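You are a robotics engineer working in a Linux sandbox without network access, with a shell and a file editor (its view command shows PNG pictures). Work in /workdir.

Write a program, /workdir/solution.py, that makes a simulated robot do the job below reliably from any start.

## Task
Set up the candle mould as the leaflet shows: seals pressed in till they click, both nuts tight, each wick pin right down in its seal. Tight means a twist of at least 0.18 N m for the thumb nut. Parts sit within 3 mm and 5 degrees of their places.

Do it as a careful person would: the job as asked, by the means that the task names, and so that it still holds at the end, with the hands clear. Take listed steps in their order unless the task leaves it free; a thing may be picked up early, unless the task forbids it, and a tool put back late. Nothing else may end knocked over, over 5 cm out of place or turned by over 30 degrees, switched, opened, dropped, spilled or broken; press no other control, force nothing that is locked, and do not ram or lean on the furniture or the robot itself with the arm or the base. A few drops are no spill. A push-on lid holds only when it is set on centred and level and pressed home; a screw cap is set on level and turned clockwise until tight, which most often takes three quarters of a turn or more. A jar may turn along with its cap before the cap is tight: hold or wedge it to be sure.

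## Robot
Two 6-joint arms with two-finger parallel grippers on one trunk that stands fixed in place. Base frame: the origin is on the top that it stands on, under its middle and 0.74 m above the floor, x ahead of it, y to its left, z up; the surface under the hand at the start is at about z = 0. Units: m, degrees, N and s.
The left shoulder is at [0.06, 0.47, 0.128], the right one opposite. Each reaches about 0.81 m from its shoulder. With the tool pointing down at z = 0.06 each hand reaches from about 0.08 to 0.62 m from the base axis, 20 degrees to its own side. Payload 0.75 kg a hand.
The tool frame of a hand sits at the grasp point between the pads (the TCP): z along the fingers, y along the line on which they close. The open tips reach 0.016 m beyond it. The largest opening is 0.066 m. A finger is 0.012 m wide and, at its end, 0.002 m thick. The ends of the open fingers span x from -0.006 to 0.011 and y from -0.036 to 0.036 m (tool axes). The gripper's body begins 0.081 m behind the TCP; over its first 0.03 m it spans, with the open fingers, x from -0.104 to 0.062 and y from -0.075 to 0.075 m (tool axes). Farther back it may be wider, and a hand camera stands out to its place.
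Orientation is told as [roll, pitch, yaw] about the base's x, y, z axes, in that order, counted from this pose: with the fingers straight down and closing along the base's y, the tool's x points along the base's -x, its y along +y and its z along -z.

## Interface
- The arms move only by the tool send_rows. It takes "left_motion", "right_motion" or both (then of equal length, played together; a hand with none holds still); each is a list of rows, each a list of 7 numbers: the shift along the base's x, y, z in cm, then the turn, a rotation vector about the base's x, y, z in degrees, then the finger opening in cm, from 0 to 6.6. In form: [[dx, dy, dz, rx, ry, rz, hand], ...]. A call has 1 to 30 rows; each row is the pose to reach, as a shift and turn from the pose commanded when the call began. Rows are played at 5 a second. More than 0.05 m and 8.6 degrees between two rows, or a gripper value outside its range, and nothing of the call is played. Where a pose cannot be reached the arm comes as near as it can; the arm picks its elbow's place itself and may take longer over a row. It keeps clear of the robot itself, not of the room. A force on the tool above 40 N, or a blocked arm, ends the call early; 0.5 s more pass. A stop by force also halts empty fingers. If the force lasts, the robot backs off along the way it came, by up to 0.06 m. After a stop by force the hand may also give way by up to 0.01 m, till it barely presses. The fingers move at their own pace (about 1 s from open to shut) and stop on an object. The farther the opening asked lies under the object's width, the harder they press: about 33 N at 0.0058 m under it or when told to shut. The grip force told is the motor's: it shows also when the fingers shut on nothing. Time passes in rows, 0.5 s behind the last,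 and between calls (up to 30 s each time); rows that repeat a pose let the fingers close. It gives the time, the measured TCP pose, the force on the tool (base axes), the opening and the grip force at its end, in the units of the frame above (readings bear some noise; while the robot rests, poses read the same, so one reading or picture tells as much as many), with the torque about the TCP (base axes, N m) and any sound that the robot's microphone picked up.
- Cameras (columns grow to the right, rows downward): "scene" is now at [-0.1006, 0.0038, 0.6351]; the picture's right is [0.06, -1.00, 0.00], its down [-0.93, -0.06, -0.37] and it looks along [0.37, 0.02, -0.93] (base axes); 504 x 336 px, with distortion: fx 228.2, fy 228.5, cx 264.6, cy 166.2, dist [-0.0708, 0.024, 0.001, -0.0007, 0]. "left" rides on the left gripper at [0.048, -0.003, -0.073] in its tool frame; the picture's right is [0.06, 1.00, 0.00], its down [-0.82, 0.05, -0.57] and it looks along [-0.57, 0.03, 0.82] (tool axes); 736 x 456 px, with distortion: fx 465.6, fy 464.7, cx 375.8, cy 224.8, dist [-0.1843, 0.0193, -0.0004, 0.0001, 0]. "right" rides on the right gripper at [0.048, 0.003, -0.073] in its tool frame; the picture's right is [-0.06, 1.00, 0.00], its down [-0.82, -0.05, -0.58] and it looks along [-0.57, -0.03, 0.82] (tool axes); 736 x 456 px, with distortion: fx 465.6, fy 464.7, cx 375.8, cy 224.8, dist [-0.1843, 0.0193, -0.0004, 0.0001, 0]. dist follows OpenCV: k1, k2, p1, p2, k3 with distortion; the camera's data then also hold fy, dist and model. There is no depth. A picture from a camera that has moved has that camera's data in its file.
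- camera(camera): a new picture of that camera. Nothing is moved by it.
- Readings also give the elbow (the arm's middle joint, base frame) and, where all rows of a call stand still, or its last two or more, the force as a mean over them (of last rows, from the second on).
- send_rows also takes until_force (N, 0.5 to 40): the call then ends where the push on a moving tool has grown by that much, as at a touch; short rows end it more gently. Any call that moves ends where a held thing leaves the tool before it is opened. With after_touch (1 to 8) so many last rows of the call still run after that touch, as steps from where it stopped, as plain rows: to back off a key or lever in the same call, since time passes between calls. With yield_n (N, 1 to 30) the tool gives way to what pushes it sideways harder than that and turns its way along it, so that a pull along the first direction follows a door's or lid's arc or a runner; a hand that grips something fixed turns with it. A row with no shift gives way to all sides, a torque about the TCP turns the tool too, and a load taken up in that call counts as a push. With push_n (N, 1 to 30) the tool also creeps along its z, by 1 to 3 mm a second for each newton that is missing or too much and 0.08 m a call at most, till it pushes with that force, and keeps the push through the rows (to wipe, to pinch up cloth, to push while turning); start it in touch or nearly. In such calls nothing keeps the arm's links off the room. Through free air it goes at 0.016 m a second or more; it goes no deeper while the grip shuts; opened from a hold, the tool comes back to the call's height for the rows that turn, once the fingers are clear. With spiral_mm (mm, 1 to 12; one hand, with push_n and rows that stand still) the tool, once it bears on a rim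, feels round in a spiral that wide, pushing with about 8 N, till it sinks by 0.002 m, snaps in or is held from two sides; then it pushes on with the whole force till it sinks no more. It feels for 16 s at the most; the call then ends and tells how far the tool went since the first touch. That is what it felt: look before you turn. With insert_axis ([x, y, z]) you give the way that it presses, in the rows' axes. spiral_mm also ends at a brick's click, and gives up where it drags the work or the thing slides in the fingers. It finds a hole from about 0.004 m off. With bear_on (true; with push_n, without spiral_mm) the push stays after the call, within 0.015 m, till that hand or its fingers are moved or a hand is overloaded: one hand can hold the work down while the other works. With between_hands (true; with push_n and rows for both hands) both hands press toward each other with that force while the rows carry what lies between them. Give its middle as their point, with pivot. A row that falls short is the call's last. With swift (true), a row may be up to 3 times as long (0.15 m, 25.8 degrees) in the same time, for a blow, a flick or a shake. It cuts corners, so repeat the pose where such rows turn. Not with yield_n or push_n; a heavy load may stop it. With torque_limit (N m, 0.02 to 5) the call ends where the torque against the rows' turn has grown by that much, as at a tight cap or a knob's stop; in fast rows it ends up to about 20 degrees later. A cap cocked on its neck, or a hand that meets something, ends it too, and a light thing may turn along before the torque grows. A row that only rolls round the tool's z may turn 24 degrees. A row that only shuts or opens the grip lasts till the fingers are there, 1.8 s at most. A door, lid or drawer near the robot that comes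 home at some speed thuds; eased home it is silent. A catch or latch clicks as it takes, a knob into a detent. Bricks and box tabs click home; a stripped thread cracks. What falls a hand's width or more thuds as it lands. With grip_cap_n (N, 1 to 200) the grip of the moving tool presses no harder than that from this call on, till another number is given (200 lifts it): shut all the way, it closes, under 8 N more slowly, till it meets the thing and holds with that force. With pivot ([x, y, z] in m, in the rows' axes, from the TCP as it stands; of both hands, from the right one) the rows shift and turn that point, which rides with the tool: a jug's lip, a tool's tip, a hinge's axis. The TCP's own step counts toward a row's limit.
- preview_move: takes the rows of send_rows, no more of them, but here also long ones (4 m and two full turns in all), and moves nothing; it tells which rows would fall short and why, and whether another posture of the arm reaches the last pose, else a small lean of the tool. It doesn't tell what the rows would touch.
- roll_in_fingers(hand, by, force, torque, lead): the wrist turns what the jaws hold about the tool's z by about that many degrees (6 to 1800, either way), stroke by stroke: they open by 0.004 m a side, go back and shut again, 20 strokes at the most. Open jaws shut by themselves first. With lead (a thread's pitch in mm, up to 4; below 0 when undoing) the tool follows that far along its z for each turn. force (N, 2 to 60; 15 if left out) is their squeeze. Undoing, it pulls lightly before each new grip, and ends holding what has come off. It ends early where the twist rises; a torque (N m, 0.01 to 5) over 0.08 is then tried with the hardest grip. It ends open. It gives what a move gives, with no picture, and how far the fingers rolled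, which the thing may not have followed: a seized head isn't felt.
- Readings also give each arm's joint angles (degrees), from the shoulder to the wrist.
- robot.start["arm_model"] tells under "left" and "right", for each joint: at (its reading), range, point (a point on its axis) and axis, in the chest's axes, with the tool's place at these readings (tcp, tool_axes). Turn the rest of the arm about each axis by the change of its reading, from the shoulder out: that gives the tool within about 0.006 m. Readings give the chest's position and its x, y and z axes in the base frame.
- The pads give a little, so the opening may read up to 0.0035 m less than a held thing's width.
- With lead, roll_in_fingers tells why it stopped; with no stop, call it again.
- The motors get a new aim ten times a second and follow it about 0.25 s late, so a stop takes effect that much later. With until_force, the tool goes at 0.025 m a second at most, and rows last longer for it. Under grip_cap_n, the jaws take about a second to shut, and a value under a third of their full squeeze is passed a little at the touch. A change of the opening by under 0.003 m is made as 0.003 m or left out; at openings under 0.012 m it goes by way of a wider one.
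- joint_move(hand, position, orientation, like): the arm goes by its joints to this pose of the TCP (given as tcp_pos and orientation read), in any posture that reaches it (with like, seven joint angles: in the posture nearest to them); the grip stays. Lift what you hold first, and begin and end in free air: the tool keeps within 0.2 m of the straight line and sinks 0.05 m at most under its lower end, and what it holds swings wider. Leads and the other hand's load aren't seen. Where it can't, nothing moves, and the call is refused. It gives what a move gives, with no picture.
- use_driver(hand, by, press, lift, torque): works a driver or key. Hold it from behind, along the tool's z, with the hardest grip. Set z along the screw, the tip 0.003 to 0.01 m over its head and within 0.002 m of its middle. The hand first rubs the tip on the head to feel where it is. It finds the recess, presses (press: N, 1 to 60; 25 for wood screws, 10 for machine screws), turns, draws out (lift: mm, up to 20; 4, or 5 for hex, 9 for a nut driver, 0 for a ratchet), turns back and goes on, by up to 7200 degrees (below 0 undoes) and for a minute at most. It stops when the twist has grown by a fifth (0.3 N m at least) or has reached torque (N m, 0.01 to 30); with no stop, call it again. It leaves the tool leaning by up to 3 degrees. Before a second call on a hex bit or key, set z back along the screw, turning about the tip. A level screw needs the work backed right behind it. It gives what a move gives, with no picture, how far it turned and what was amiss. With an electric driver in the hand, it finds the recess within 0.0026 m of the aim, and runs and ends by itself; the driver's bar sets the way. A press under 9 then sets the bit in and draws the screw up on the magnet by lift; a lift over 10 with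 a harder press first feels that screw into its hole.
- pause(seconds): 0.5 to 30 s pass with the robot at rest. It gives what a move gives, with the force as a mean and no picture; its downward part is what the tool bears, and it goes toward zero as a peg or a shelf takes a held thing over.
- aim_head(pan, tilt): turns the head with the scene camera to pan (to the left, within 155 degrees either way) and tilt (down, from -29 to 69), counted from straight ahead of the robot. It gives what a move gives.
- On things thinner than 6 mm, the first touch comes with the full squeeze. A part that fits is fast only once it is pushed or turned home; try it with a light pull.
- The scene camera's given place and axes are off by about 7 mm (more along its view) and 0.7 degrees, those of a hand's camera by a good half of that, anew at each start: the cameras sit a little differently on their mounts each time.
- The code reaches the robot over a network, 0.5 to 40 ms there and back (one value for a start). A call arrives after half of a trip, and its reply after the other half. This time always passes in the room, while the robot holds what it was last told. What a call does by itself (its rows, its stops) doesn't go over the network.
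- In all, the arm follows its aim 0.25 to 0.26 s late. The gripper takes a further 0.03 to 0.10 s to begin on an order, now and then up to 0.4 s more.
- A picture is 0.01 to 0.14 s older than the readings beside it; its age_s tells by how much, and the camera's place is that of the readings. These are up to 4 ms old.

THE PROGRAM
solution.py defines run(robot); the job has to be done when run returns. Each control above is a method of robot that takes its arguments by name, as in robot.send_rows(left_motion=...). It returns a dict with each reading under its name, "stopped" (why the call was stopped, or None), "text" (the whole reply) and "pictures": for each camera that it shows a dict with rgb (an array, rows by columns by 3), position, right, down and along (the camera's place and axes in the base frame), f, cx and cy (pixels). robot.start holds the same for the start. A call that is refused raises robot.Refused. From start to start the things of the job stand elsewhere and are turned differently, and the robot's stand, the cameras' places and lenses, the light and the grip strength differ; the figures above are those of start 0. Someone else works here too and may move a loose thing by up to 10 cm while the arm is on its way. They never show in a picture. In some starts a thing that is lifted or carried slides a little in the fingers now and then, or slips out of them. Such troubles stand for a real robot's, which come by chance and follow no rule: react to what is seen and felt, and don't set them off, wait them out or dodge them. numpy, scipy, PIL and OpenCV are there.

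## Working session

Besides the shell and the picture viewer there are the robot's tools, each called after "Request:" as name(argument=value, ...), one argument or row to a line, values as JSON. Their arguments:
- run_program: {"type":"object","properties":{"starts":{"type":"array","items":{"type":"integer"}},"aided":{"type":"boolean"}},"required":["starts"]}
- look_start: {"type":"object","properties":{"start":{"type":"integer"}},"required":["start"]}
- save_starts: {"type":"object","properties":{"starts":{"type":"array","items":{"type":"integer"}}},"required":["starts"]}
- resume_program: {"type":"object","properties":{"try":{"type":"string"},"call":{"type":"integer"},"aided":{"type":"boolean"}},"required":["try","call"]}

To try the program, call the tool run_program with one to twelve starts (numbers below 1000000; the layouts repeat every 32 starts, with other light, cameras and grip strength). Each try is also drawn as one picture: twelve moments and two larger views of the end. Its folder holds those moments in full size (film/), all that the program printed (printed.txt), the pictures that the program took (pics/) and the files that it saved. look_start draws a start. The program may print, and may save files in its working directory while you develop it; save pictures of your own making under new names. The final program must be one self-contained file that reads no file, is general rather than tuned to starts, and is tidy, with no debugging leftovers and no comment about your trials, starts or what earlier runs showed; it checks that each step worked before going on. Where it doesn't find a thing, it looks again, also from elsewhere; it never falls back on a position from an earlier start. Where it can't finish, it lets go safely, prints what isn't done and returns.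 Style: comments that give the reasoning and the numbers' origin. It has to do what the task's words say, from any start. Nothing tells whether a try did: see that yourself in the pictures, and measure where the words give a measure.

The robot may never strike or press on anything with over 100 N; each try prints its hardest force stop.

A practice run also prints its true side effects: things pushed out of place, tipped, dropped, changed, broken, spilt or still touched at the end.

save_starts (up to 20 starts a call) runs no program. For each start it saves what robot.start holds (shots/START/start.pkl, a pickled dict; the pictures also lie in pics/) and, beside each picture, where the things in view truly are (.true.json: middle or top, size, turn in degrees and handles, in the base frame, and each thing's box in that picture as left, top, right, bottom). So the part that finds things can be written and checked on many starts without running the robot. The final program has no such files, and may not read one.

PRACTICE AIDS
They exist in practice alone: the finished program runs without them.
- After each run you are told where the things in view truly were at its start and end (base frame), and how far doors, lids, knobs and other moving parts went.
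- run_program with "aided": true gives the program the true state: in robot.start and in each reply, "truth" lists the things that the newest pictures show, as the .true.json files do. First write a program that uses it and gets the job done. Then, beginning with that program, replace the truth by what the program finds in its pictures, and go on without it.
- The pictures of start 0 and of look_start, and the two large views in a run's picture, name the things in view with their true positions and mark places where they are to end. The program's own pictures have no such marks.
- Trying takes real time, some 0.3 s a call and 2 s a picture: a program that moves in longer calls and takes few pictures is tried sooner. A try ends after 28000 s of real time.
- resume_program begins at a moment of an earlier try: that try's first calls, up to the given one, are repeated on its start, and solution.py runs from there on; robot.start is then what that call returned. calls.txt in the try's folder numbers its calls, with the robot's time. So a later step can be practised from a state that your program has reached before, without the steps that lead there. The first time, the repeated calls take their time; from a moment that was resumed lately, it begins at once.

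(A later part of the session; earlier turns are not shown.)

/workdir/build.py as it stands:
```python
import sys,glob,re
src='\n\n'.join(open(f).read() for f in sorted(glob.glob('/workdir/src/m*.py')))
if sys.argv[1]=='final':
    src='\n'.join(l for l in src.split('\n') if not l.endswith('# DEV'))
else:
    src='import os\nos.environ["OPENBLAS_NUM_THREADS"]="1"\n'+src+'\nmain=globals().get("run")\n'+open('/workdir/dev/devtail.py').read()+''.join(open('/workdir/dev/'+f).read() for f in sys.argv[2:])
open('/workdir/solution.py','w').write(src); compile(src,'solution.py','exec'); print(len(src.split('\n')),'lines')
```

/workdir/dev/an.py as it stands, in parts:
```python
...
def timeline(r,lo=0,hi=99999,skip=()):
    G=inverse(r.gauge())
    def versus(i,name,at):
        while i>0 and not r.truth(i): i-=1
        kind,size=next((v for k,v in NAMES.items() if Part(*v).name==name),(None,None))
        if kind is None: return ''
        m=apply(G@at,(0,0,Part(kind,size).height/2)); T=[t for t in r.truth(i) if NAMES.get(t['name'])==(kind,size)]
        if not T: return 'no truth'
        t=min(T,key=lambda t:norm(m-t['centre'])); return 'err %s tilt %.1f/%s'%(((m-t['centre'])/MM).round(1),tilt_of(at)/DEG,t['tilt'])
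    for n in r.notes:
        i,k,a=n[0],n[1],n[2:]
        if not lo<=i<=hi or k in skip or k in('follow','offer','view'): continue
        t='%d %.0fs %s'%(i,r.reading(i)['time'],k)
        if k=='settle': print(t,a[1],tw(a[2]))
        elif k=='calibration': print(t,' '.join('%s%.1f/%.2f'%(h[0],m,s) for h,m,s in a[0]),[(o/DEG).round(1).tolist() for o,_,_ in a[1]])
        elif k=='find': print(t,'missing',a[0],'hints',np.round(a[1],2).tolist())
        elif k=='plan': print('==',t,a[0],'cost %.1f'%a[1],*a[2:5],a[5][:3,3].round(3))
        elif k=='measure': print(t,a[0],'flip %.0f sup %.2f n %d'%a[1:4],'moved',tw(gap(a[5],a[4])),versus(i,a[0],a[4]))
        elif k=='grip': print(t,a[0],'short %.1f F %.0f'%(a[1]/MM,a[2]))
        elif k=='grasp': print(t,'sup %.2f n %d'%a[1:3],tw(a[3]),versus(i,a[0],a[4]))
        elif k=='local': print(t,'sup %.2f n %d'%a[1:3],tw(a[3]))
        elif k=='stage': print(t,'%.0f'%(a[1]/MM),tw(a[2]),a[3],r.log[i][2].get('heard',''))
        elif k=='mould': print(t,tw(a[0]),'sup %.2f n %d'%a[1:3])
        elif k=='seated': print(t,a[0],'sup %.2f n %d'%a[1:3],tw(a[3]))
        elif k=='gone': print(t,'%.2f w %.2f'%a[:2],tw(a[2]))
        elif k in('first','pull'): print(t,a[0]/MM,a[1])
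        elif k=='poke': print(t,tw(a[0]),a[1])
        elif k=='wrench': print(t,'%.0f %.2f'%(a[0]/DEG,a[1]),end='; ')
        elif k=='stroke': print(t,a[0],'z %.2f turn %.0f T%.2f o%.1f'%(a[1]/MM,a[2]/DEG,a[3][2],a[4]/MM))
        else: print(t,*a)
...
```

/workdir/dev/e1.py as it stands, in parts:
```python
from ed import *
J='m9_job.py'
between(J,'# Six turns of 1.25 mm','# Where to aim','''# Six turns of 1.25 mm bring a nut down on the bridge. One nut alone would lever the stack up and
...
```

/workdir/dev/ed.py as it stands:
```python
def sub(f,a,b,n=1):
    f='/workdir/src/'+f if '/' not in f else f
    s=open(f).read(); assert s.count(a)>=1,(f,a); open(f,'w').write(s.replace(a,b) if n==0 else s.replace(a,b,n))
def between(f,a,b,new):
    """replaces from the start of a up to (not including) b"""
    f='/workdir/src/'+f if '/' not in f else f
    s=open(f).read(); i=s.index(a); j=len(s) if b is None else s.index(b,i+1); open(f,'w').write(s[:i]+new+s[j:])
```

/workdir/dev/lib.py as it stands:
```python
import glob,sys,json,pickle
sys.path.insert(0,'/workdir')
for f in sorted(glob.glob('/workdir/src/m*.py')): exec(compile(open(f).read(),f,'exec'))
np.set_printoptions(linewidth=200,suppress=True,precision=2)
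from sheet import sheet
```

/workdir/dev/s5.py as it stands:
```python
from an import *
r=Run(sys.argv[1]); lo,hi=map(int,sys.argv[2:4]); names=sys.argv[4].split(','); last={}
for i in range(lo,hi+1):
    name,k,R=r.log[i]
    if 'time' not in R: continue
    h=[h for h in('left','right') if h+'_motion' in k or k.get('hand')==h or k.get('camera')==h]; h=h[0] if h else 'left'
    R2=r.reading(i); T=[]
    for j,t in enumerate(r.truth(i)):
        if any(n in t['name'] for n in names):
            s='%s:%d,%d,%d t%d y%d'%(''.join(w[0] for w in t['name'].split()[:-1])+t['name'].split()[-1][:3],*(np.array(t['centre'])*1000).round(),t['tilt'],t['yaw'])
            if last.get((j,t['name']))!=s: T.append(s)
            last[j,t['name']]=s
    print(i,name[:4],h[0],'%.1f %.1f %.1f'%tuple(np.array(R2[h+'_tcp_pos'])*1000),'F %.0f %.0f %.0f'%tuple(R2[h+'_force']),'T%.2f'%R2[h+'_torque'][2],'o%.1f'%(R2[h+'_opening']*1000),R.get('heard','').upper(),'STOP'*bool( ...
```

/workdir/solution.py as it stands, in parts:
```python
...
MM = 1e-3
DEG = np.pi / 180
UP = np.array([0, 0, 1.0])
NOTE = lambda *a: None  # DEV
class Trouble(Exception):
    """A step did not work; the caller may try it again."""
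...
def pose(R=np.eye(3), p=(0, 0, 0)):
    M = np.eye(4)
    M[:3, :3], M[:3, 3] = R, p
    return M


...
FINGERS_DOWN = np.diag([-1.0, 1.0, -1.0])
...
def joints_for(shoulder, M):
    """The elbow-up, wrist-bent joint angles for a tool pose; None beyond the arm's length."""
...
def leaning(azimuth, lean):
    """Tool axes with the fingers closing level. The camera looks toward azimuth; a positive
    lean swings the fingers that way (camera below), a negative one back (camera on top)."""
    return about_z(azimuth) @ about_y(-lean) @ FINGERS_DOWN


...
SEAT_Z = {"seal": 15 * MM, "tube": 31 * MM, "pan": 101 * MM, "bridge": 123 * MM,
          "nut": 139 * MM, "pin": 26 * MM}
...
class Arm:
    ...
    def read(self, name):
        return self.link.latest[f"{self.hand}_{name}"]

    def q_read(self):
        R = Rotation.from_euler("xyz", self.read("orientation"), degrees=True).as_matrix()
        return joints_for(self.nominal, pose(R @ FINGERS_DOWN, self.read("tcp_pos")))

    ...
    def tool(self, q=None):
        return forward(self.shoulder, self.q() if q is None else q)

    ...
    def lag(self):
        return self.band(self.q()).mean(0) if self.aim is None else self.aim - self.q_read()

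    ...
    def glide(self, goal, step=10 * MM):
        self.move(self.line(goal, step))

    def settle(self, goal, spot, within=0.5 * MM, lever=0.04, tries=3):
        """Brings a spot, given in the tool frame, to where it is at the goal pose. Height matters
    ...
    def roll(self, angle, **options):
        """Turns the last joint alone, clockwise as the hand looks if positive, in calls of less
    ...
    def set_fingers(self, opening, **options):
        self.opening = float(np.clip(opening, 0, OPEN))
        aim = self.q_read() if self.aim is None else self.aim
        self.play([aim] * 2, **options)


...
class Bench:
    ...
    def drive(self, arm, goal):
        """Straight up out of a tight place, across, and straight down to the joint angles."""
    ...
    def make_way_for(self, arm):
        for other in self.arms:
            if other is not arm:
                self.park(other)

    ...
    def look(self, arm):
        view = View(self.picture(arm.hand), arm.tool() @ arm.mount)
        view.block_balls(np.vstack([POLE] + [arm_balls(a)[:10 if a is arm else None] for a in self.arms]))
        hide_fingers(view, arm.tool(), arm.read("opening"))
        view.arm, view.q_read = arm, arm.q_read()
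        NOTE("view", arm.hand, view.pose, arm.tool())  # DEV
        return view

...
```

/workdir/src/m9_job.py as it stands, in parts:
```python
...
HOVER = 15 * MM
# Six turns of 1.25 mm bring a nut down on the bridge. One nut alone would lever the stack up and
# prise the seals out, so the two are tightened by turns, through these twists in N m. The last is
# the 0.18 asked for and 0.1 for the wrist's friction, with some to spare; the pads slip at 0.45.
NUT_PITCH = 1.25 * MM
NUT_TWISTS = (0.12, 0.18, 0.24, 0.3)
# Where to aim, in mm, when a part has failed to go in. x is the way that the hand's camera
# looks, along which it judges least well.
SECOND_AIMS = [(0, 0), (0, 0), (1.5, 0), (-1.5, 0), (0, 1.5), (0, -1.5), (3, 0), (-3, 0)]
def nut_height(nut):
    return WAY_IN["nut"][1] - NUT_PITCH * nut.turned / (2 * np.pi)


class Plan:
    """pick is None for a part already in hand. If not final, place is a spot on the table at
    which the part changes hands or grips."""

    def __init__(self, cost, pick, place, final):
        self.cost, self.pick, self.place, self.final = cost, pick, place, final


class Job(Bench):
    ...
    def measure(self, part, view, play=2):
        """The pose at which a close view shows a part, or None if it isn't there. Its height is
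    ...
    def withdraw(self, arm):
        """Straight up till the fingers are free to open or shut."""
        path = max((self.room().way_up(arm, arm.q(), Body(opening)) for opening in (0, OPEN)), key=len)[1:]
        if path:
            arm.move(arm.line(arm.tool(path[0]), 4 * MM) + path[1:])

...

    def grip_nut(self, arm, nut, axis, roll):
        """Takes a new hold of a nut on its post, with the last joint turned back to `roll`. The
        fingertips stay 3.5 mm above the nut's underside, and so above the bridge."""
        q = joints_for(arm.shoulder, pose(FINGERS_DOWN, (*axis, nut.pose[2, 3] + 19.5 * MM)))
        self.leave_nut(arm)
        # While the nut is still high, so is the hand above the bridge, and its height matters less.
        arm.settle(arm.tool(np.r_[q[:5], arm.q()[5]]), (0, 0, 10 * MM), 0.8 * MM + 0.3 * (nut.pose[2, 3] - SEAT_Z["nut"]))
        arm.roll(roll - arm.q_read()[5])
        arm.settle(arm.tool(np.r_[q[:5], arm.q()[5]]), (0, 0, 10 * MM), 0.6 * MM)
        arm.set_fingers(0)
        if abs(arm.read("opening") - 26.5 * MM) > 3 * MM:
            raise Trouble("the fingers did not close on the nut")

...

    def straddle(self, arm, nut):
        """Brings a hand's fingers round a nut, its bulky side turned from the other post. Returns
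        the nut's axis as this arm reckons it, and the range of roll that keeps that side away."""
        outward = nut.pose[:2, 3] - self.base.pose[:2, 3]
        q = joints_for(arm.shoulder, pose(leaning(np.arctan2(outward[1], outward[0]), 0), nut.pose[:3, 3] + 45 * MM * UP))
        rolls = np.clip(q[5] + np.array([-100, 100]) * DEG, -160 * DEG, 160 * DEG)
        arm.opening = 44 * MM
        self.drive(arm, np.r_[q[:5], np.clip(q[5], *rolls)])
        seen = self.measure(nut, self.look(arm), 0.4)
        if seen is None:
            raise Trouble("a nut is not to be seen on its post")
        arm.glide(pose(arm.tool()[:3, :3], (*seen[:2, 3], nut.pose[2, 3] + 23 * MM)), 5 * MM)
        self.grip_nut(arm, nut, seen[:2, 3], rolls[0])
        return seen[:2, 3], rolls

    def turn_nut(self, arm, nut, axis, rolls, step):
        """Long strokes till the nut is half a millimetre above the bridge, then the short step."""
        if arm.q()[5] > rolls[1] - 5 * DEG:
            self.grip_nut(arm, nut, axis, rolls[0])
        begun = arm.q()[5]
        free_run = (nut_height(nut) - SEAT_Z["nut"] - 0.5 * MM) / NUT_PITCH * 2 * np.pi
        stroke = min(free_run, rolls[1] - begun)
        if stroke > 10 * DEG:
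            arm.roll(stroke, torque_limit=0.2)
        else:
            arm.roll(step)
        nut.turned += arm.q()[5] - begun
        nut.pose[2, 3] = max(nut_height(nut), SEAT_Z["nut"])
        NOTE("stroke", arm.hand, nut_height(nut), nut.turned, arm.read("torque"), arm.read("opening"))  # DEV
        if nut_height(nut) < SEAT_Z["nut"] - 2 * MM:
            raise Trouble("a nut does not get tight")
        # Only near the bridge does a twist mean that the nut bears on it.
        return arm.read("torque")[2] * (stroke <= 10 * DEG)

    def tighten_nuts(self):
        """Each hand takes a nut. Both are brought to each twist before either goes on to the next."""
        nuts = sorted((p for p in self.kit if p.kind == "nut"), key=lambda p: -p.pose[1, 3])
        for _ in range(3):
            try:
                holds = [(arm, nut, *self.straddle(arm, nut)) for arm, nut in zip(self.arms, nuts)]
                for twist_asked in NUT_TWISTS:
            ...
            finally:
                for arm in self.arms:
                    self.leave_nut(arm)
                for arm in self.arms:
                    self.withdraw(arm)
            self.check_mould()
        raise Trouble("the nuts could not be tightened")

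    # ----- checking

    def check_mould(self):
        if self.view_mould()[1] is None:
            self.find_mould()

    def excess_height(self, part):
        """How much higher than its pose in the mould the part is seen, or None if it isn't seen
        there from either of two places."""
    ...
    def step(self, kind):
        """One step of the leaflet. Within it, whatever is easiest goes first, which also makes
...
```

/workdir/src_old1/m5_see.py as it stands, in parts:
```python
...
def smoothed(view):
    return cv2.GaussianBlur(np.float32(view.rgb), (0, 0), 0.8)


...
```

```bash
cd /workdir && cat > dev/e2.py <<'E'
from ed import *
J='m9_job.py'
between(J,'# Six turns of 1.25 mm','# Where to aim','''# Six turns of 1.25 mm bring a nut down on the bridge. One nut alone would lever the stack up and
# prise the seals out, so the two are tightened by turns, through these twists in N m. They are
# readings, which include 0.05 of the wrist's friction; the third thus gives the 0.18 asked for,
# and the last a margin, if the pads don't slip first (at 0.33 to 0.45, by the grip's strength).
NUT_PITCH = 1.25 * MM
NUT_TWISTS = (0.12, 0.18, 0.24, 0.3)
''')
between(J,'    def grip_nut(self','    # ----- checking','''    def straddle(self, arm, nut):
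        """Brings a hand's fingers round a nut, its bulky side turned from the other post."""
        outward = nut.pose[:2, 3] - self.base.pose[:2, 3]
        q = joints_for(arm.shoulder, pose(leaning(np.arctan2(outward[1], outward[0]), 0), nut.pose[:3, 3] + 45 * MM * UP))
        rolls = np.clip(q[5] + np.array([-100, 100]) * DEG, -160 * DEG, 160 * DEG)
        arm.opening = 44 * MM
        self.drive(arm, np.r_[q[:5], np.clip(q[5], *rolls)])
        seen = self.measure(nut, self.look(arm), 0.4)
        if seen is None:
            raise Trouble("a nut is not to be seen on its post")
        arm.glide(pose(arm.tool()[:3, :3], (*seen[:2, 3], nut.pose[2, 3] + 23 * MM)), 5 * MM)
        return NutHold(arm, nut, seen[:2, 3], rolls)

    def tighten_nuts(self):
        """Each hand takes a nut. Both are brought to each twist before either goes on to the next."""
        nuts = sorted((p for p in self.kit if p.kind == "nut"), key=lambda p: -p.pose[1, 3])
        for _ in range(3):
            holds = []
            try:
                self.make_way_for(self.arms[0])
                for arm, nut in zip(self.arms, nuts):
                    holds.append(self.straddle(arm, nut))
                for asked in NUT_TWISTS:
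                    # From one twist to the next is about five steps.
                    for _ in range(12) if asked == NUT_TWISTS[-1] else itertools.count():
                        slack = [hold for hold in holds if hold.twist < asked]
                        if not slack:
                            break
                        for hold in slack:
                            hold.turn((6 if asked == NUT_TWISTS[0] else 2) * DEG)
                    NOTE("level", asked, [hold.twist for hold in holds])  # DEV
                return
            except Trouble as trouble:
                print(f"nuts: {trouble}")
                NOTE("trouble", str(trouble))  # DEV
            finally:
                for hold in holds:
                    hold.loosen_grip()
                for hold in holds:
                    self.withdraw(hold.arm)
            self.check_mould()
        raise Trouble("the nuts could not be tightened")

''')
sub(J,'''class Plan:
''','''class NutHold:
    """A hand at a nut on its post. `axis` is where the post stands as this arm reckons, `rolls` the
    range of the last joint that keeps clear of the other hand."""

    def __init__(self, arm, nut, axis, rolls):
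        self.arm, self.nut, self.axis, self.rolls, self.twist = arm, nut, axis, rolls, 0.0

    def loosen_grip(self):
        """The twist is taken off the wrist before the fingers open."""
        if self.arm.opening == 0:
            self.arm.roll(-self.arm.lag()[5])
            self.arm.set_fingers(38 * MM)

    def grip_anew(self):
        """The fingertips stay 3.5 mm above the nut's underside, and so above the bridge."""
        arm, height = self.arm, self.nut.pose[2, 3]
        q = joints_for(arm.shoulder, pose(FINGERS_DOWN, (*self.axis, height + 19.5 * MM)))
        self.loosen_grip()
        # Swinging back, the open fingers only have to miss the nut and the bridge.
        arm.settle(arm.tool(np.r_[q[:5], arm.q()[5]]), (0, 0, 10 * MM), 0.8 * MM + 0.3 * (height - SEAT_Z["nut"]))
        arm.roll(self.rolls[0] - arm.q()[5])
        arm.settle(arm.tool(np.r_[q[:5], arm.q()[5]]), (0, 0, 10 * MM), 0.6 * MM)
        arm.set_fingers(0)
        if abs(arm.read("opening") - 26.5 * MM) > 3 * MM:
            raise Trouble("the fingers did not close on the nut")

    def turn(self, step):
        """A long stroke while the nut is over half a millimetre above the bridge, else the step."""
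        arm, nut = self.arm, self.nut
        if arm.opening > 0 or arm.q()[5] > self.rolls[1] - 12 * DEG:
            self.grip_anew()
        begun = arm.q()[5]
        stroke = min((nut_height(nut) - SEAT_Z["nut"] - 0.5 * MM) / NUT_PITCH * 2 * np.pi, self.rolls[1] - begun)
        if stroke < 10 * DEG or not arm.roll(stroke, torque_limit=0.2):
            arm.roll(step)
            # A reading's noise is 0.03 N m, so it is smoothed.
            self.twist += (-arm.read("torque") @ arm.tool(arm.q_read())[:3, 2] - self.twist) / 2
        nut.turned += arm.q()[5] - begun
        nut.pose[2, 3] = max(nut_height(nut), SEAT_Z["nut"])
        NOTE("stroke", arm.hand, nut_height(nut), nut.turned, arm.read("torque"), arm.read("opening"))  # DEV
        if nut_height(nut) < SEAT_Z["nut"] - 2 * MM:
            raise Trouble("a nut does not get tight")


class Plan:
''')
sub(J,'''(-arm.read("torque") @ arm.tool(arm.q_read())[:3, 2] - self.twist)''','''(-arm.tool(arm.q_read())[:3, 2] @ arm.read("torque") - self.twist)''')
E
cd dev && python3 e2.py && cd .. && python3 build.py dev && python3 -m pyflakes solution.py 2>/dev/null | head
```

```text
2268 lines
```

```bash
cd /workdir && cat > dev/e3.py <<'E'
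from ed import *
J='m9_job.py'
between(J,'                for asked in NUT_TWISTS:','            except Trouble as trouble:\n                print(f"nuts','''                for asked in NUT_TWISTS:
                    # From one twist to the next is about five steps; more at the end is slipping.
                    for _ in range(12 if asked == NUT_TWISTS[-1] else 200):
                        for hold in holds:
                            if hold.twist < asked:
                                hold.turn((6 if asked == NUT_TWISTS[0] else 2) * DEG)
                    NOTE("level", asked, [hold.twist for hold in holds])  # DEV
                if min(hold.twist for hold in holds) > NUT_TWISTS[-2]:
                    return
''')
E
cd dev && python3 e3.py && cd .. && python3 build.py dev
```

```text
2267 lines
```

Request:
run_program(
  starts=[2,6,9,10,11,13,15,16],
  aided=true,
)

```text
start 2: the program ran to its end; ended at 1406 s after 864 calls; force stops 1, the hardest at 40 N; side effects: none; picture: runs/031_start2/film.png
truly, at the start (base frame, m): small mould tube middle [0.159, 0.336, 0.038], turned -17.0 degrees; medium mould tube middle [0.187, 0.211, 0.038], turned -103.0 degrees; large mould tube middle [0.321, 0.467, 0.038], turned -119.0 degrees; pouring pan middle [0.147, -0.234, 0.011], turned -27.0 degrees; wick bridge middle [0.316, -0.24, 0.008], turned -84.0 degrees; wick pin middle [0.435, 0.335, 0.072], turned -90.0 degrees; wick pin middle [0.436, 0.29, 0.072], turned -90.0 degrees; wick pin middle [0.436, 0.245, 0.072], turned -90.0 degrees; small seal middle [0.295, 0.215, 0.014], turned 10.0 degrees; medium seal middle [0.359, 0.382, 0.014], turned 72.0 degrees; large seal middle [0.163, 0.113, 0.014], turned -10.0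 degrees; thumb nut middle [0.375, -0.143, 0.008], turned 120.0 degrees; thumb nut middle [0.436, -0.34, 0.008], turned -2.0 degrees; mould base middle [0.305, 0.02, 0.076], turned -90.0 degrees; mould leaflet middle [0.581, 0.062, 0.133], turned -91.0 degrees
truly, at the end (base frame, m): small mould tube middle [0.304, 0.076, 0.069], turned -36.0 degrees; medium mould tube middle [0.304, 0.026, 0.069], turned -103.0 degrees; large mould tube middle [0.305, -0.03, 0.069], turned 175.0 degrees; pouring pan middle [0.304, 0.02, 0.112], turned -90.0 degrees; wick bridge middle [0.304, 0.019, 0.131], turned -90.0 degrees; wick pin middle [0.305, -0.031, 0.092], turned -115.0 degrees; wick pin middle [0.433, 0.291, 0.071], turned -89.0 degrees; wick pin middle [0.436, 0.245, 0.072], turned -90.0 degrees; small seal middle [0.304, 0.076, 0.029], turned -153.0 degrees; medium seal middle [0.305, 0.027, 0.029], turned -7.0 degrees; large seal middle [0.305, -0.03, 0.029], turned 49.0 degrees; thumb nut middle [0.305, -0.078, 0.147], turned 60.0 degrees; thumb nut middle [0.304, 0.118, 0.147], turned -25.0 degrees; grooved post middle [0.255, -0.511, 0.055], turned 90.0 degrees; grooved post middle [0.255, -0.557, 0.055], turned 90.0 degrees; amber pane middle [0.385, -0.51, 0.044], turned 0.0 degrees
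  [825] stopped in row 8 (left hand): the force on the tool passed its limit at 40 N (the readings are from after the stop); the commanded pose is now the mea
pin: the left arm was stopped
Stopped: not found: pin. Steps not done: pin.
real 4397 cpu 140 calls 865

start 6: the program ran to its end; ended at 1308 s after 821 calls; force stops 0; side effects: none; picture: runs/031_start6/film.png
truly, at the start (base frame, m): small mould tube middle [0.2, 0.126, 0.038], turned -82.0 degrees; medium mould tube middle [0.361, 0.348, 0.038], turned 1.0 degrees; large mould tube middle [0.289, 0.305, 0.038], turned -176.0 degrees; pouring pan middle [0.428, -0.055, 0.011], turned 96.0 degrees; wick bridge middle [0.275, -0.308, 0.008], turned -89.0 degrees; wick pin middle [0.436, 0.285, 0.072], turned -90.0 degrees; wick pin middle [0.436, 0.24, 0.072], turned -90.0 degrees; wick pin middle [0.436, 0.195, 0.072], turned -90.0 degrees; small seal middle [0.168, 0.193, 0.014], turned 128.0 degrees; medium seal middle [0.218, 0.397, 0.014], turned 105.0 degrees; large seal middle [0.353, 0.165, 0.014], turned -53.0 degrees; thumb nut middle [0.351, -0.274, 0.008], turned -27.0 degrees; thumb nut middle [0.412, -0.275, 0.008], turned 171.0 degrees; mould base middle [0.305, -0.03, 0.076], turned -90.0 degrees; mould leaflet middle [0.595, -0.023, 0.133], turned -92.0 degrees
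truly, at the end (base frame, m): small mould tube middle [0.304, 0.026, 0.069], turned -102.0 degrees; medium mould tube middle [0.303, -0.023, 0.069], turned -77.0 degrees; large mould tube middle [0.302, -0.08, 0.069], turned -147.0 degrees; pouring pan middle [0.302, -0.031, 0.112], turned -91.0 degrees; wick bridge middle [0.303, -0.031, 0.131], turned -91.0 degrees; wick pin middle [0.301, -0.081, 0.093], turned -110.0 degrees; wick pin middle [0.303, -0.024, 0.092], turned -103.0 degrees; wick pin middle [0.304, 0.025, 0.092], turned -44.0 degrees; small seal middle [0.304, 0.025, 0.029], turned 145.0 degrees; medium seal middle [0.303, -0.024, 0.029], turned -177.0 degrees; large seal middle [0.302, -0.081, 0.029], turned -106.0 degrees; thumb nut middle [0.305, 0.067, 0.147], turned -100.0 degrees; thumb nut middle [0.301, -0.129, 0.147], turned 163.0 degrees; grooved post middle [0.255, -0.561, 0.055], turned 90.0 degrees; amber pane middle [0.385, -0.56, 0.044], turned 0.0 degrees; grooved post middle [0.255, -0.607, 0.055], turned 90.0 degrees
large tube: the large tube was not where it had been seen
The mould is set up.
real 4115 cpu 80 calls 822

start 9: the program ran to its end; ended at 1361 s after 857 calls; force stops 0; side effects: none; picture: runs/031_start9/film.png
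truly, at the start (base frame, m): small mould tube middle [0.361, 0.402, 0.038], turned 154.0 degrees; medium mould tube middle [0.414, 0.01, 0.038], turned 60.0 degrees; large mould tube middle [0.396, 0.092, 0.038], turned -173.0 degrees; pouring pan middle [0.13, -0.04, 0.011], turned 106.0 degrees; wick bridge middle [0.243, -0.259, 0.008], turned -92.0 degrees; wick pin middle [0.436, 0.334, 0.072], turned -90.0 degrees; wick pin middle [0.436, 0.29, 0.072], turned -90.0 degrees; wick pin middle [0.436, 0.244, 0.072], turned -90.0 degrees; small seal middle [0.247, 0.307, 0.014], turned 87.0 degrees; medium seal middle [0.161, 0.356, 0.014], turned 176.0 degrees; large seal middle [0.299, 0.188, 0.014], turned 154.0 degrees; thumb nut middle [0.421, -0.072, 0.008], turned -150.0 degrees; thumb nut middle [0.408, -0.201, 0.008], turned -150.0 degrees; grooved post middle [0.255, -0.511, 0.055], turned 90.0 degrees; grooved post middle [0.255, -0.557, 0.055], turned 90.0 degrees; amber pane middle [0.385, -0.51, 0.044], turned 0.0 degrees
truly, at the end (base frame, m): small mould tube middle [0.304, 0.076, 0.069], turned 93.0 degrees; medium mould tube middle [0.304, 0.026, 0.069], turned 72.0 degrees; large mould tube middle [0.303, -0.031, 0.069], turned 163.0 degrees; pouring pan middle [0.303, 0.02, 0.112], turned -91.0 degrees; wick bridge middle [0.303, 0.019, 0.131], turned -91.0 degrees; wick pin middle [0.302, -0.031, 0.093], turned -116.0 degrees; wick pin middle [0.304, 0.075, 0.092], turned -63.0 degrees; wick pin middle [0.303, 0.026, 0.093], turned 121.0 degrees; small seal middle [0.305, 0.075, 0.029], turned 26.0 degrees; medium seal middle [0.304, 0.026, 0.029], turned 104.0 degrees; large seal middle [0.303, -0.031, 0.029], turned -160.0 degrees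; thumb nut middle [0.302, -0.079, 0.147], turned -167.0 degrees; thumb nut middle [0.305, 0.117, 0.147], turned -52.0 degrees; grooved post middle [0.255, -0.511, 0.055], turned 90.0 degrees; grooved post middle [0.255, -0.557, 0.055], turned 90.0 degrees; amber pane middle [0.385, -0.51, 0.044], turned 0.0 degrees
The mould is set up.
real 4295 cpu 93 calls 858

start 10: the program ran to its end; ended at 1501 s after 897 calls; force stops 0; side effects: none; picture: runs/031_start10/film.png
truly, at the start (base frame, m): small mould tube middle [0.325, 0.203, 0.038], turned 152.0 degrees; medium mould tube middle [0.538, 0.23, 0.038], turned 60.0 degrees; large mould tube middle [0.389, 0.343, 0.038], turned 44.0 degrees; pouring pan middle [0.1, -0.214, 0.011], turned 111.0 degrees; wick bridge middle [0.355, -0.297, 0.008], turned -82.0 degrees; wick pin middle [0.436, 0.284, 0.072], turned -90.0 degrees; wick pin middle [0.436, 0.24, 0.072], turned -90.0 degrees; wick pin middle [0.436, 0.194, 0.072], turned -90.0 degrees; small seal middle [0.13, 0.213, 0.014], turned 91.0 degrees; medium seal middle [0.17, 0.321, 0.014], turned 173.0 degrees; large seal middle [0.108, -0.026, 0.014], turned -67.0 degrees; thumb nut middle [0.453, -0.209, 0.008], turned -176.0 degrees; thumb nut middle [0.426, -0.304, 0.008], turned 68.0 degrees; mould base middle [0.305, -0.03, 0.076], turned -90.0 degrees; mould leaflet middle [0.59, -0.07, 0.133], turned -90.0 degrees
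truly, at the end (base frame, m): small mould tube middle [0.305, 0.026, 0.069], turned 102.0 degrees; medium mould tube middle [0.304, -0.023, 0.069], turned -6.0 degrees; large mould tube middle [0.303, -0.08, 0.069], turned -23.0 degrees; pouring pan middle [0.304, -0.031, 0.112], turned -91.0 degrees; wick bridge middle [0.304, -0.031, 0.131], turned -91.0 degrees; wick pin middle [0.303, -0.081, 0.093], turned -110.0 degrees; wick pin middle [0.304, -0.023, 0.092], turned -119.0 degrees; wick pin middle [0.304, 0.026, 0.092], turned -47.0 degrees; small seal middle [0.304, 0.026, 0.029], turned 25.0 degrees; medium seal middle [0.304, -0.023, 0.029], turned -81.0 degrees; large seal middle [0.303, -0.08, 0.029], turned 33.0 degrees; thumb nut middle [0.303, -0.128, 0.147], turned 174.0 degrees; thumb nut middle [0.305, 0.068, 0.147], turned 141.0 degrees; grooved post middle [0.255, -0.561, 0.055], turned 90.0 degrees; amber pane middle [0.385, -0.56, 0.044], turned 0.0 degrees; grooved post middle [0.255, -0.607, 0.055], turned 90.0 degrees
pan: the pan was not where it had been seen
nut: the nut is not on the axis of the hand's roll
nut: the nut is not on the axis of the hand's roll
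The mould is set up.
real 4417 cpu 116 calls 898

start 11: the program ran to its end; ended at 1372 s after 859 calls; force stops 0; side effects: none; picture: runs/031_start11/film.png
truly, at the start (base frame, m): small mould tube middle [0.323, 0.315, 0.038], turned -93.0 degrees; medium mould tube middle [0.521, 0.295, 0.038], turned 152.0 degrees; large mould tube middle [0.442, 0.008, 0.038], turned 150.0 degrees; pouring pan middle [0.146, -0.211, 0.011], turned 106.0 degrees; wick bridge middle [0.333, -0.331, 0.008], turned -106.0 degrees; wick pin middle [0.436, 0.285, 0.072], turned -90.0 degrees; wick pin middle [0.436, 0.24, 0.072], turned -90.0 degrees; wick pin middle [0.436, 0.195, 0.072], turned -90.0 degrees; small seal middle [0.123, 0.124, 0.014], turned -140.0 degrees; medium seal middle [0.198, 0.402, 0.014], turned 155.0 degrees; large seal middle [0.271, 0.198, 0.014], turned 19.0 degrees; thumb nut middle [0.385, -0.119, 0.008], turned 6.0 degrees; thumb nut middle [0.463, -0.232, 0.008], turned 44.0 degrees; mould base middle [0.305, -0.03, 0.076], turned -90.0 degrees; mould leaflet middle [0.618, -0.03, 0.133], turned -90.0 degrees
truly, at the end (base frame, m): small mould tube middle [0.304, 0.026, 0.069], turned -116.0 degrees; medium mould tube middle [0.305, -0.023, 0.069], turned 81.0 degrees; large mould tube middle [0.306, -0.08, 0.069], turned 121.0 degrees; pouring pan middle [0.305, -0.031, 0.112], turned -89.0 degrees; wick bridge middle [0.305, -0.031, 0.131], turned -89.0 degrees; wick pin middle [0.306, -0.081, 0.092], turned -113.0 degrees; wick pin middle [0.305, -0.024, 0.092], turned -102.0 degrees; wick pin middle [0.304, 0.025, 0.092], turned -42.0 degrees; small seal middle [0.304, 0.025, 0.029], turned 160.0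 degrees; medium seal middle [0.305, -0.024, 0.029], turned -126.0 degrees; large seal middle [0.306, -0.081, 0.029], turned 22.0 degrees; thumb nut middle [0.304, 0.067, 0.147], turned 178.0 degrees; thumb nut middle [0.307, -0.129, 0.147], turned 30.0 degrees; grooved post middle [0.255, -0.561, 0.055], turned 90.0 degrees; amber pane middle [0.385, -0.56, 0.044], turned 0.0 degrees; grooved post middle [0.255, -0.607, 0.055], turned 90.0 degrees
small seal: the small seal was not where it had been seen
The mould is set up.
real 4262 cpu 92 calls 860

start 13: the program ran to its end; ended at 958 s after 536 calls; force stops 0; side effects: none; picture: runs/031_start13/film.png
truly, at the start (base frame, m): small mould tube middle [0.152, 0.054, 0.038], turned -121.0 degrees; medium mould tube middle [0.21, 0.119, 0.038], turned -154.0 degrees; large mould tube middle [0.114, 0.238, 0.038], turned -69.0 degrees; pouring pan middle [0.111, -0.202, 0.011], turned 120.0 degrees; wick bridge middle [0.319, -0.309, 0.008], turned -114.0 degrees; wick pin middle [0.436, 0.285, 0.072], turned -90.0 degrees; wick pin middle [0.436, 0.24, 0.072], turned -90.0 degrees; wick pin middle [0.436, 0.195, 0.072], turned -90.0 degrees; small seal middle [0.405, 0.099, 0.014], turned -86.0 degrees; medium seal middle [0.368, 0.306, 0.014], turned 61.0 degrees; large seal middle [0.361, 0.162, 0.014], turned 81.0 degrees; thumb nut middle [0.395, -0.027, 0.008], turned -110.0 degrees; thumb nut middle [0.414, -0.17, 0.008], turned -169.0 degrees; mould base middle [0.305, -0.03, 0.076], turned -90.0 degrees; mould leaflet middle [0.589, 0.052, 0.133], turned -91.0 degrees
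truly, at the end (base frame, m): small mould tube middle [0.304, 0.026, 0.069], turned 139.0 degrees; medium mould tube middle [0.304, -0.023, 0.069], turned -179.0 degrees; large mould tube middle [0.304, -0.08, 0.069], turned -10.0 degrees; pouring pan middle [0.304, -0.03, 0.112], turned -91.0 degrees; wick bridge middle [0.304, -0.031, 0.131], turned -91.0 degrees; wick pin middle [0.436, 0.285, 0.072], turned -90.0 degrees; wick pin middle [0.436, 0.24, 0.072], turned -90.0 degrees; wick pin middle [0.436, 0.195, 0.072], turned -90.0 degrees; small seal middle [0.305, 0.026, 0.029], turned -47.0 degrees; medium seal middle [0.304, -0.023, 0.029], turned -22.0 degrees; large seal middle [0.304, -0.08, 0.029], turned 20.0 degrees; thumb nut middle [0.303, 0.148, 0.008], turned -81.0 degrees; thumb nut middle [0.303, -0.128, 0.154], turned 94.0 degrees; grooved post middle [0.255, -0.561, 0.055], turned 90.0 degrees; amber pane middle [0.385, -0.56, 0.044], turned 0.0 degrees; grooved post middle [0.255, -0.607, 0.055], turned 90.0 degrees
small seal: the small seal was not where it had been seen
nut: the nut is not on the axis of the hand's roll
nut: the nut is not on the axis of the hand's roll
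nut: the nut is not on the axis of the hand's roll
Stopped: the nut could not be put in. Steps not done: nut, tightening, pin.
real 1777 cpu 94 calls 537

start 15: the program ran to its end; ended at 1463 s after 845 calls; force stops 0; side effects: none; picture: runs/031_start15/film.png
truly, at the start (base frame, m): small mould tube middle [0.363, 0.126, 0.038], turned -55.0 degrees; medium mould tube middle [0.118, 0.048, 0.038], turned 136.0 degrees; large mould tube middle [0.422, -0.032, 0.038], turned -67.0 degrees; pouring pan middle [0.131, -0.137, 0.011], turned -66.0 degrees; wick bridge middle [0.254, -0.342, 0.008], turned -102.0 degrees; wick pin middle [0.436, 0.285, 0.072], turned -90.0 degrees; wick pin middle [0.436, 0.24, 0.072], turned -90.0 degrees; wick pin middle [0.436, 0.195, 0.072], turned -90.0 degrees; small seal middle [0.236, 0.206, 0.014], turned 10.0 degrees; medium seal middle [0.315, 0.22, 0.014], turned -8.0 degrees; large seal middle [0.443, 0.089, 0.014], turned 64.0 degrees; thumb nut middle [0.351, -0.218, 0.008], turned -93.0 degrees; thumb nut middle [0.375, -0.293, 0.008], turned -34.0 degrees; mould base middle [0.305, -0.03, 0.076], turned -90.0 degrees; mould leaflet middle [0.612, 0.05, 0.133], turned -91.0 degrees
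truly, at the end (base frame, m): small mould tube middle [0.301, 0.027, 0.069], turned -150.0 degrees; medium mould tube middle [0.302, -0.022, 0.069], turned 65.0 degrees; large mould tube middle [0.304, -0.079, 0.069], turned -36.0 degrees; pouring pan middle [0.302, -0.029, 0.112], turned -89.0 degrees; wick bridge middle [0.302, -0.029, 0.131], turned -89.0 degrees; wick pin middle [0.302, 0.027, 0.092], turned 107.0 degrees; wick pin middle [0.302, -0.022, 0.092], turned 126.0 degrees; wick pin middle [0.304, -0.079, 0.092], turned 130.0 degrees; small seal middle [0.301, 0.027, 0.029], turned -30.0 degrees; medium seal middle [0.303, -0.022, 0.029], turned -20.0 degrees; large seal middle [0.304, -0.079, 0.029], turned 84.0 degrees; thumb nut middle [0.305, -0.127, 0.147], turned -141.0 degrees; thumb nut middle [0.3, 0.069, 0.147], turned 71.0 degrees; grooved post middle [0.255, -0.561, 0.055], turned 90.0 degrees; grooved post middle [0.255, -0.607, 0.055], turned 90.0 degrees; amber pane middle [0.385, -0.56, 0.044], turned 0.0 degrees
nut: the nut is not on the axis of the hand's roll
The mould is set up.
real 4301 cpu 125 calls 846

start 16: the program ran to its end; ended at 1306 s after 820 calls; force stops 0; side effects: none; picture: runs/031_start16/film.png
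truly, at the start (base frame, m): small mould tube middle [0.1, -0.064, 0.038], turned -41.0 degrees; medium mould tube middle [0.357, 0.404, 0.038], turned -145.0 degrees; large mould tube middle [0.056, 0.105, 0.038], turned 174.0 degrees; pouring pan middle [0.069, -0.254, 0.011], turned 59.0 degrees; wick bridge middle [0.314, -0.265, 0.008], turned -96.0 degrees; wick pin middle [0.385, 0.335, 0.072], turned -90.0 degrees; wick pin middle [0.386, 0.29, 0.072], turned -90.0 degrees; wick pin middle [0.386, 0.245, 0.072], turned -90.0 degrees; small seal middle [0.225, 0.292, 0.014], turned -73.0 degrees; medium seal middle [0.266, 0.385, 0.014], turned 112.0 degrees; large seal middle [0.271, 0.223, 0.014], turned -68.0 degrees; thumb nut middle [0.369, -0.077, 0.008], turned 117.0 degrees; thumb nut middle [0.448, -0.23, 0.008], turned 95.0 degrees; mould base middle [0.255, 0.02, 0.076], turned -90.0 degrees; mould leaflet middle [0.566, 0.026, 0.133], turned -93.0 degrees
truly, at the end (base frame, m): small mould tube middle [0.253, 0.076, 0.069], turned -100.0 degrees; medium mould tube middle [0.254, 0.027, 0.069], turned -180.0 degrees; large mould tube middle [0.256, -0.029, 0.069], turned -113.0 degrees; pouring pan middle [0.254, 0.02, 0.112], turned -89.0 degrees; wick bridge middle [0.254, 0.02, 0.131], turned -89.0 degrees; wick pin middle [0.255, -0.03, 0.092], turned -120.0 degrees; wick pin middle [0.252, 0.076, 0.092], turned -58.0 degrees; wick pin middle [0.254, 0.027, 0.092], turned 111.0 degrees; small seal middle [0.253, 0.076, 0.029], turned -65.0 degrees; medium seal middle [0.254, 0.027, 0.029], turned 53.0 degrees; large seal middle [0.256, -0.03, 0.029], turned -128.0 degrees; thumb nut middle [0.257, -0.078, 0.147], turned 110.0 degrees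; thumb nut middle [0.252, 0.118, 0.147], turned 63.0 degrees; amber pane middle [0.335, -0.51, 0.044], turned 0.0 degrees; grooved post middle [0.205, -0.511, 0.055], turned 90.0 degrees; amber pane middle [0.335, -0.558, 0.044], turned 0.0 degrees
The mould is set up.
real 4209 cpu 74 calls 821
```

```bash
cd /workdir/dev && sed -i "s/elif k=='stroke': print(t,a\[0\],'z/elif k=='stroke': print(t,a[0],'z/" an.py && python3 an.py 031_start2 770 866 settle,stroke | cut -c1-200; python3 s5.py 031_start2 808 832 'wick pin' | cut -c1-220
```

```text
777 1218s level 0.3 [np.float64(0.30418367173430677), np.float64(0.3229623172854055)]
== 788 1229s plan pin cost 0.2 True left -60 [ 0.3  -0.04  0.04]
790 1233s measure pin flip 0 sup 0.88 n 33 moved (1.2 1.5 1.1|-0.0 0.0 0.0) err [ 0.4 -0.   0.6] tilt 0.0/1
795 1242s grip pin short 1.7 F 33
798 1249s grasp sup 0.80 n 57 (-0.5 -0.1 0.3|-0.1 0.2 -0.2) err [0.5 0.1 0.6] tilt 0.1/0
798 1249s grasp sup 0.82 n 56 (-0.5 -0.1 0.3|-0.1 0.2 -0.2) err [0.5 0.1 0.6] tilt 0.1/0
798 1249s tip 0.9408282661931514 15 -0.003969403640099384
798 1249s grasp sup 0.94 n 15 (-0.5 -0.1 0.3|-0.1 0.2 -0.3) err [0.5 0.1 0.6] tilt 0.1/0
798 1249s local sup 0.86 n 73 (0.7 -0.3 0.4|0.0 0.0 0.1)
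803 1258s stage 91 (-0.1 -0.2 -0.9|-0.1 -0.2 -0.5) [14.2, -14.3, 3.4] 
804 1260s stage 69 (-1.2 0.6 2.3|-0.3 -0.5 -0.7) [7.4, -7.6, 0.6] 
805 1262s stage 47 (-0.6 -0.2 -0.5|-0.0 -0.3 -0.2) [1.1, -0.2, 5.1] 
806 1265s stage 25 (0.2 0.6 -2.3|-0.1 -0.2 -0.1) [-1.3, 1.5, 2.7] 
807 1268s stage 0 (-0.7 0.3 -0.9|-0.1 -0.3 -0.5) [1.4, 0.2, 3.7] 
812 1276s mould (-0.3 -0.7 -0.0|0.0 0.1 0.4) sup 0.73 n 435
812 1276s seated pin sup 0.83 n 34 (-0.0 -0.1 -0.3|0.0 -0.0 -0.0)
== 816 1276s plan pin cost 0.1 True left -60 [0.3  0.02 0.04]
818 1282s measure pin flip 0 sup 0.90 n 33 moved (1.2 1.7 1.2|0.0 0.0 0.0) err [-0.8  0.3  0.7] tilt 0.0/1
824 1292s grip pin short 1.7 F 33
825 1294s trouble the left arm was stopped
832 1305s find missing ['pin'] hints [[0.46, 0.16, 0.07], [0.4, -0.11, 0.07], [0.01, -0.03, 0.07], [0.43, 0.11, 0.07], [0.21, 0.1, 0.07], [0.42, 0.16, 0.07], [0.4, 0.11, 0.07]]
834 1308s find missing ['pin'] hints [[0.45, 0.03, 0.07], [0.4, -0.11, 0.07], [0.01, 0.02, 0.07], [0.01, -0.03, 0.07], [-0.02, -0.38, 0.07]]
836 1311s find missing ['pin'] hints [[0.2, -0.47, 0.07], [0.4, -0.11, 0.07], [0.01, 0.02, 0.07], [0.01, -0.03, 0.07], [-0.02, -0.38, 0.07]]
840 1322s find missing ['pin'] hints [[0.4, -0.11, 0.07], [0.01, 0.02, 0.07], [0.01, -0.03, 0.07], [-0.02, -0.38, 0.07]]
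842 1326s find missing ['pin'] hints [[0.01, 0.02, 0.07], [0.01, -0.03, 0.07], [-0.02, -0.38, 0.07]]
844 1330s find missing ['pin'] hints [[-0.02, 0.37, 0.07], [-0.02, -0.38, 0.07]]
844 1330s find missing ['pin'] hints [[-0.02, 0.37, 0.07], [-0.02, -0.38, 0.07]]
844 1330s find missing ['pin'] hints [[-0.02, 0.37, 0.07], [-0.02, -0.38, 0.07]]
846 1341s find missing ['pin'] hints [[-0.02, 0.37, 0.07], [-0.02, -0.38, 0.07]]
850 1353s find missing ['pin'] hints [[-0.02, 0.37, 0.07], [-0.02, -0.38, 0.07]]
853 1366s find missing ['pin'] hints [[-0.02, 0.37, 0.07], [-0.02, -0.38, 0.07]]
855 1373s find missing ['pin'] hints [[-0.02, 0.37, 0.07], [-0.02, -0.38, 0.07]]
858 1383s find missing ['pin'] hints [[-0.02, 0.37, 0.07], [-0.02, -0.38, 0.07]]
860 1389s find missing ['pin'] hints [[-0.02, 0.37, 0.07], [-0.02, -0.38, 0.07]]
863 1399s find missing ['pin'] hints [[-0.02, 0.37, 0.07], [-0.02, -0.38, 0.07]]
808 send l 297.9 -24.6 146.9 F 3 -2 4 T-0.29 o12.3   wpin:304,-30,105 t1 y-104 | wpin:436,290,72 t1 y-90 | wpin:436,245,72 t1 y-90
809 send l 297.1 -23.7 145.2 F 4 -3 4 T-0.29 o21.3   wpin:305,-31,92 t0 y-115
810 send l 298.6 -24.8 183.3 F 2 -2 -6 T0.30 o21.3   
811 send l 217.7 81.7 287.4 F 2 -5 -5 T-0.08 o66.1   
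817 send l 429.0 292.7 159.8 F 1 1 4 T-0.31 o30.1   
819 send l 430.8 294.3 160.5 F -12 -0 -2 T0.21 o30.1   
820 send l 428.8 294.3 117.9 F 2 -1 5 T-0.15 o30.1   
821 send l 427.6 294.6 114.9 F 2 0 2 T0.10 o30.1   
822 send l 428.9 294.6 117.5 F -5 0 -0 T0.08 o30.1   
823 send l 428.0 294.3 116.8 F -1 1 2 T-0.16 o30.1   
824 send l 428.2 294.6 116.6 F -1 0 2 T-0.19 o12.3   wpin:437,289,71 t1 y-91
825 send l 428.3 295.0 134.7 F -4 1 6 T-0.09 o0.0  STOP wpin:436,290,71 t2 y-95
826 paus l 428.1 293.6 132.2 F 1 0 4 T-0.20 o0.0   wpin:433,291,71 t5 y-89
827 send l 296.4 480.7 323.4 F 7 -1 6 T-0.04 o0.0   
828 send l 296.2 481.7 323.6 F 7 -1 4 T-0.02 o0.0   
829 join l 296.8 482.7 322.8 F 6 1 6 T-0.03 o0.0   
831 send l 449.1 286.6 274.5 F -14 4 -8 T0.08 o66.1   
```

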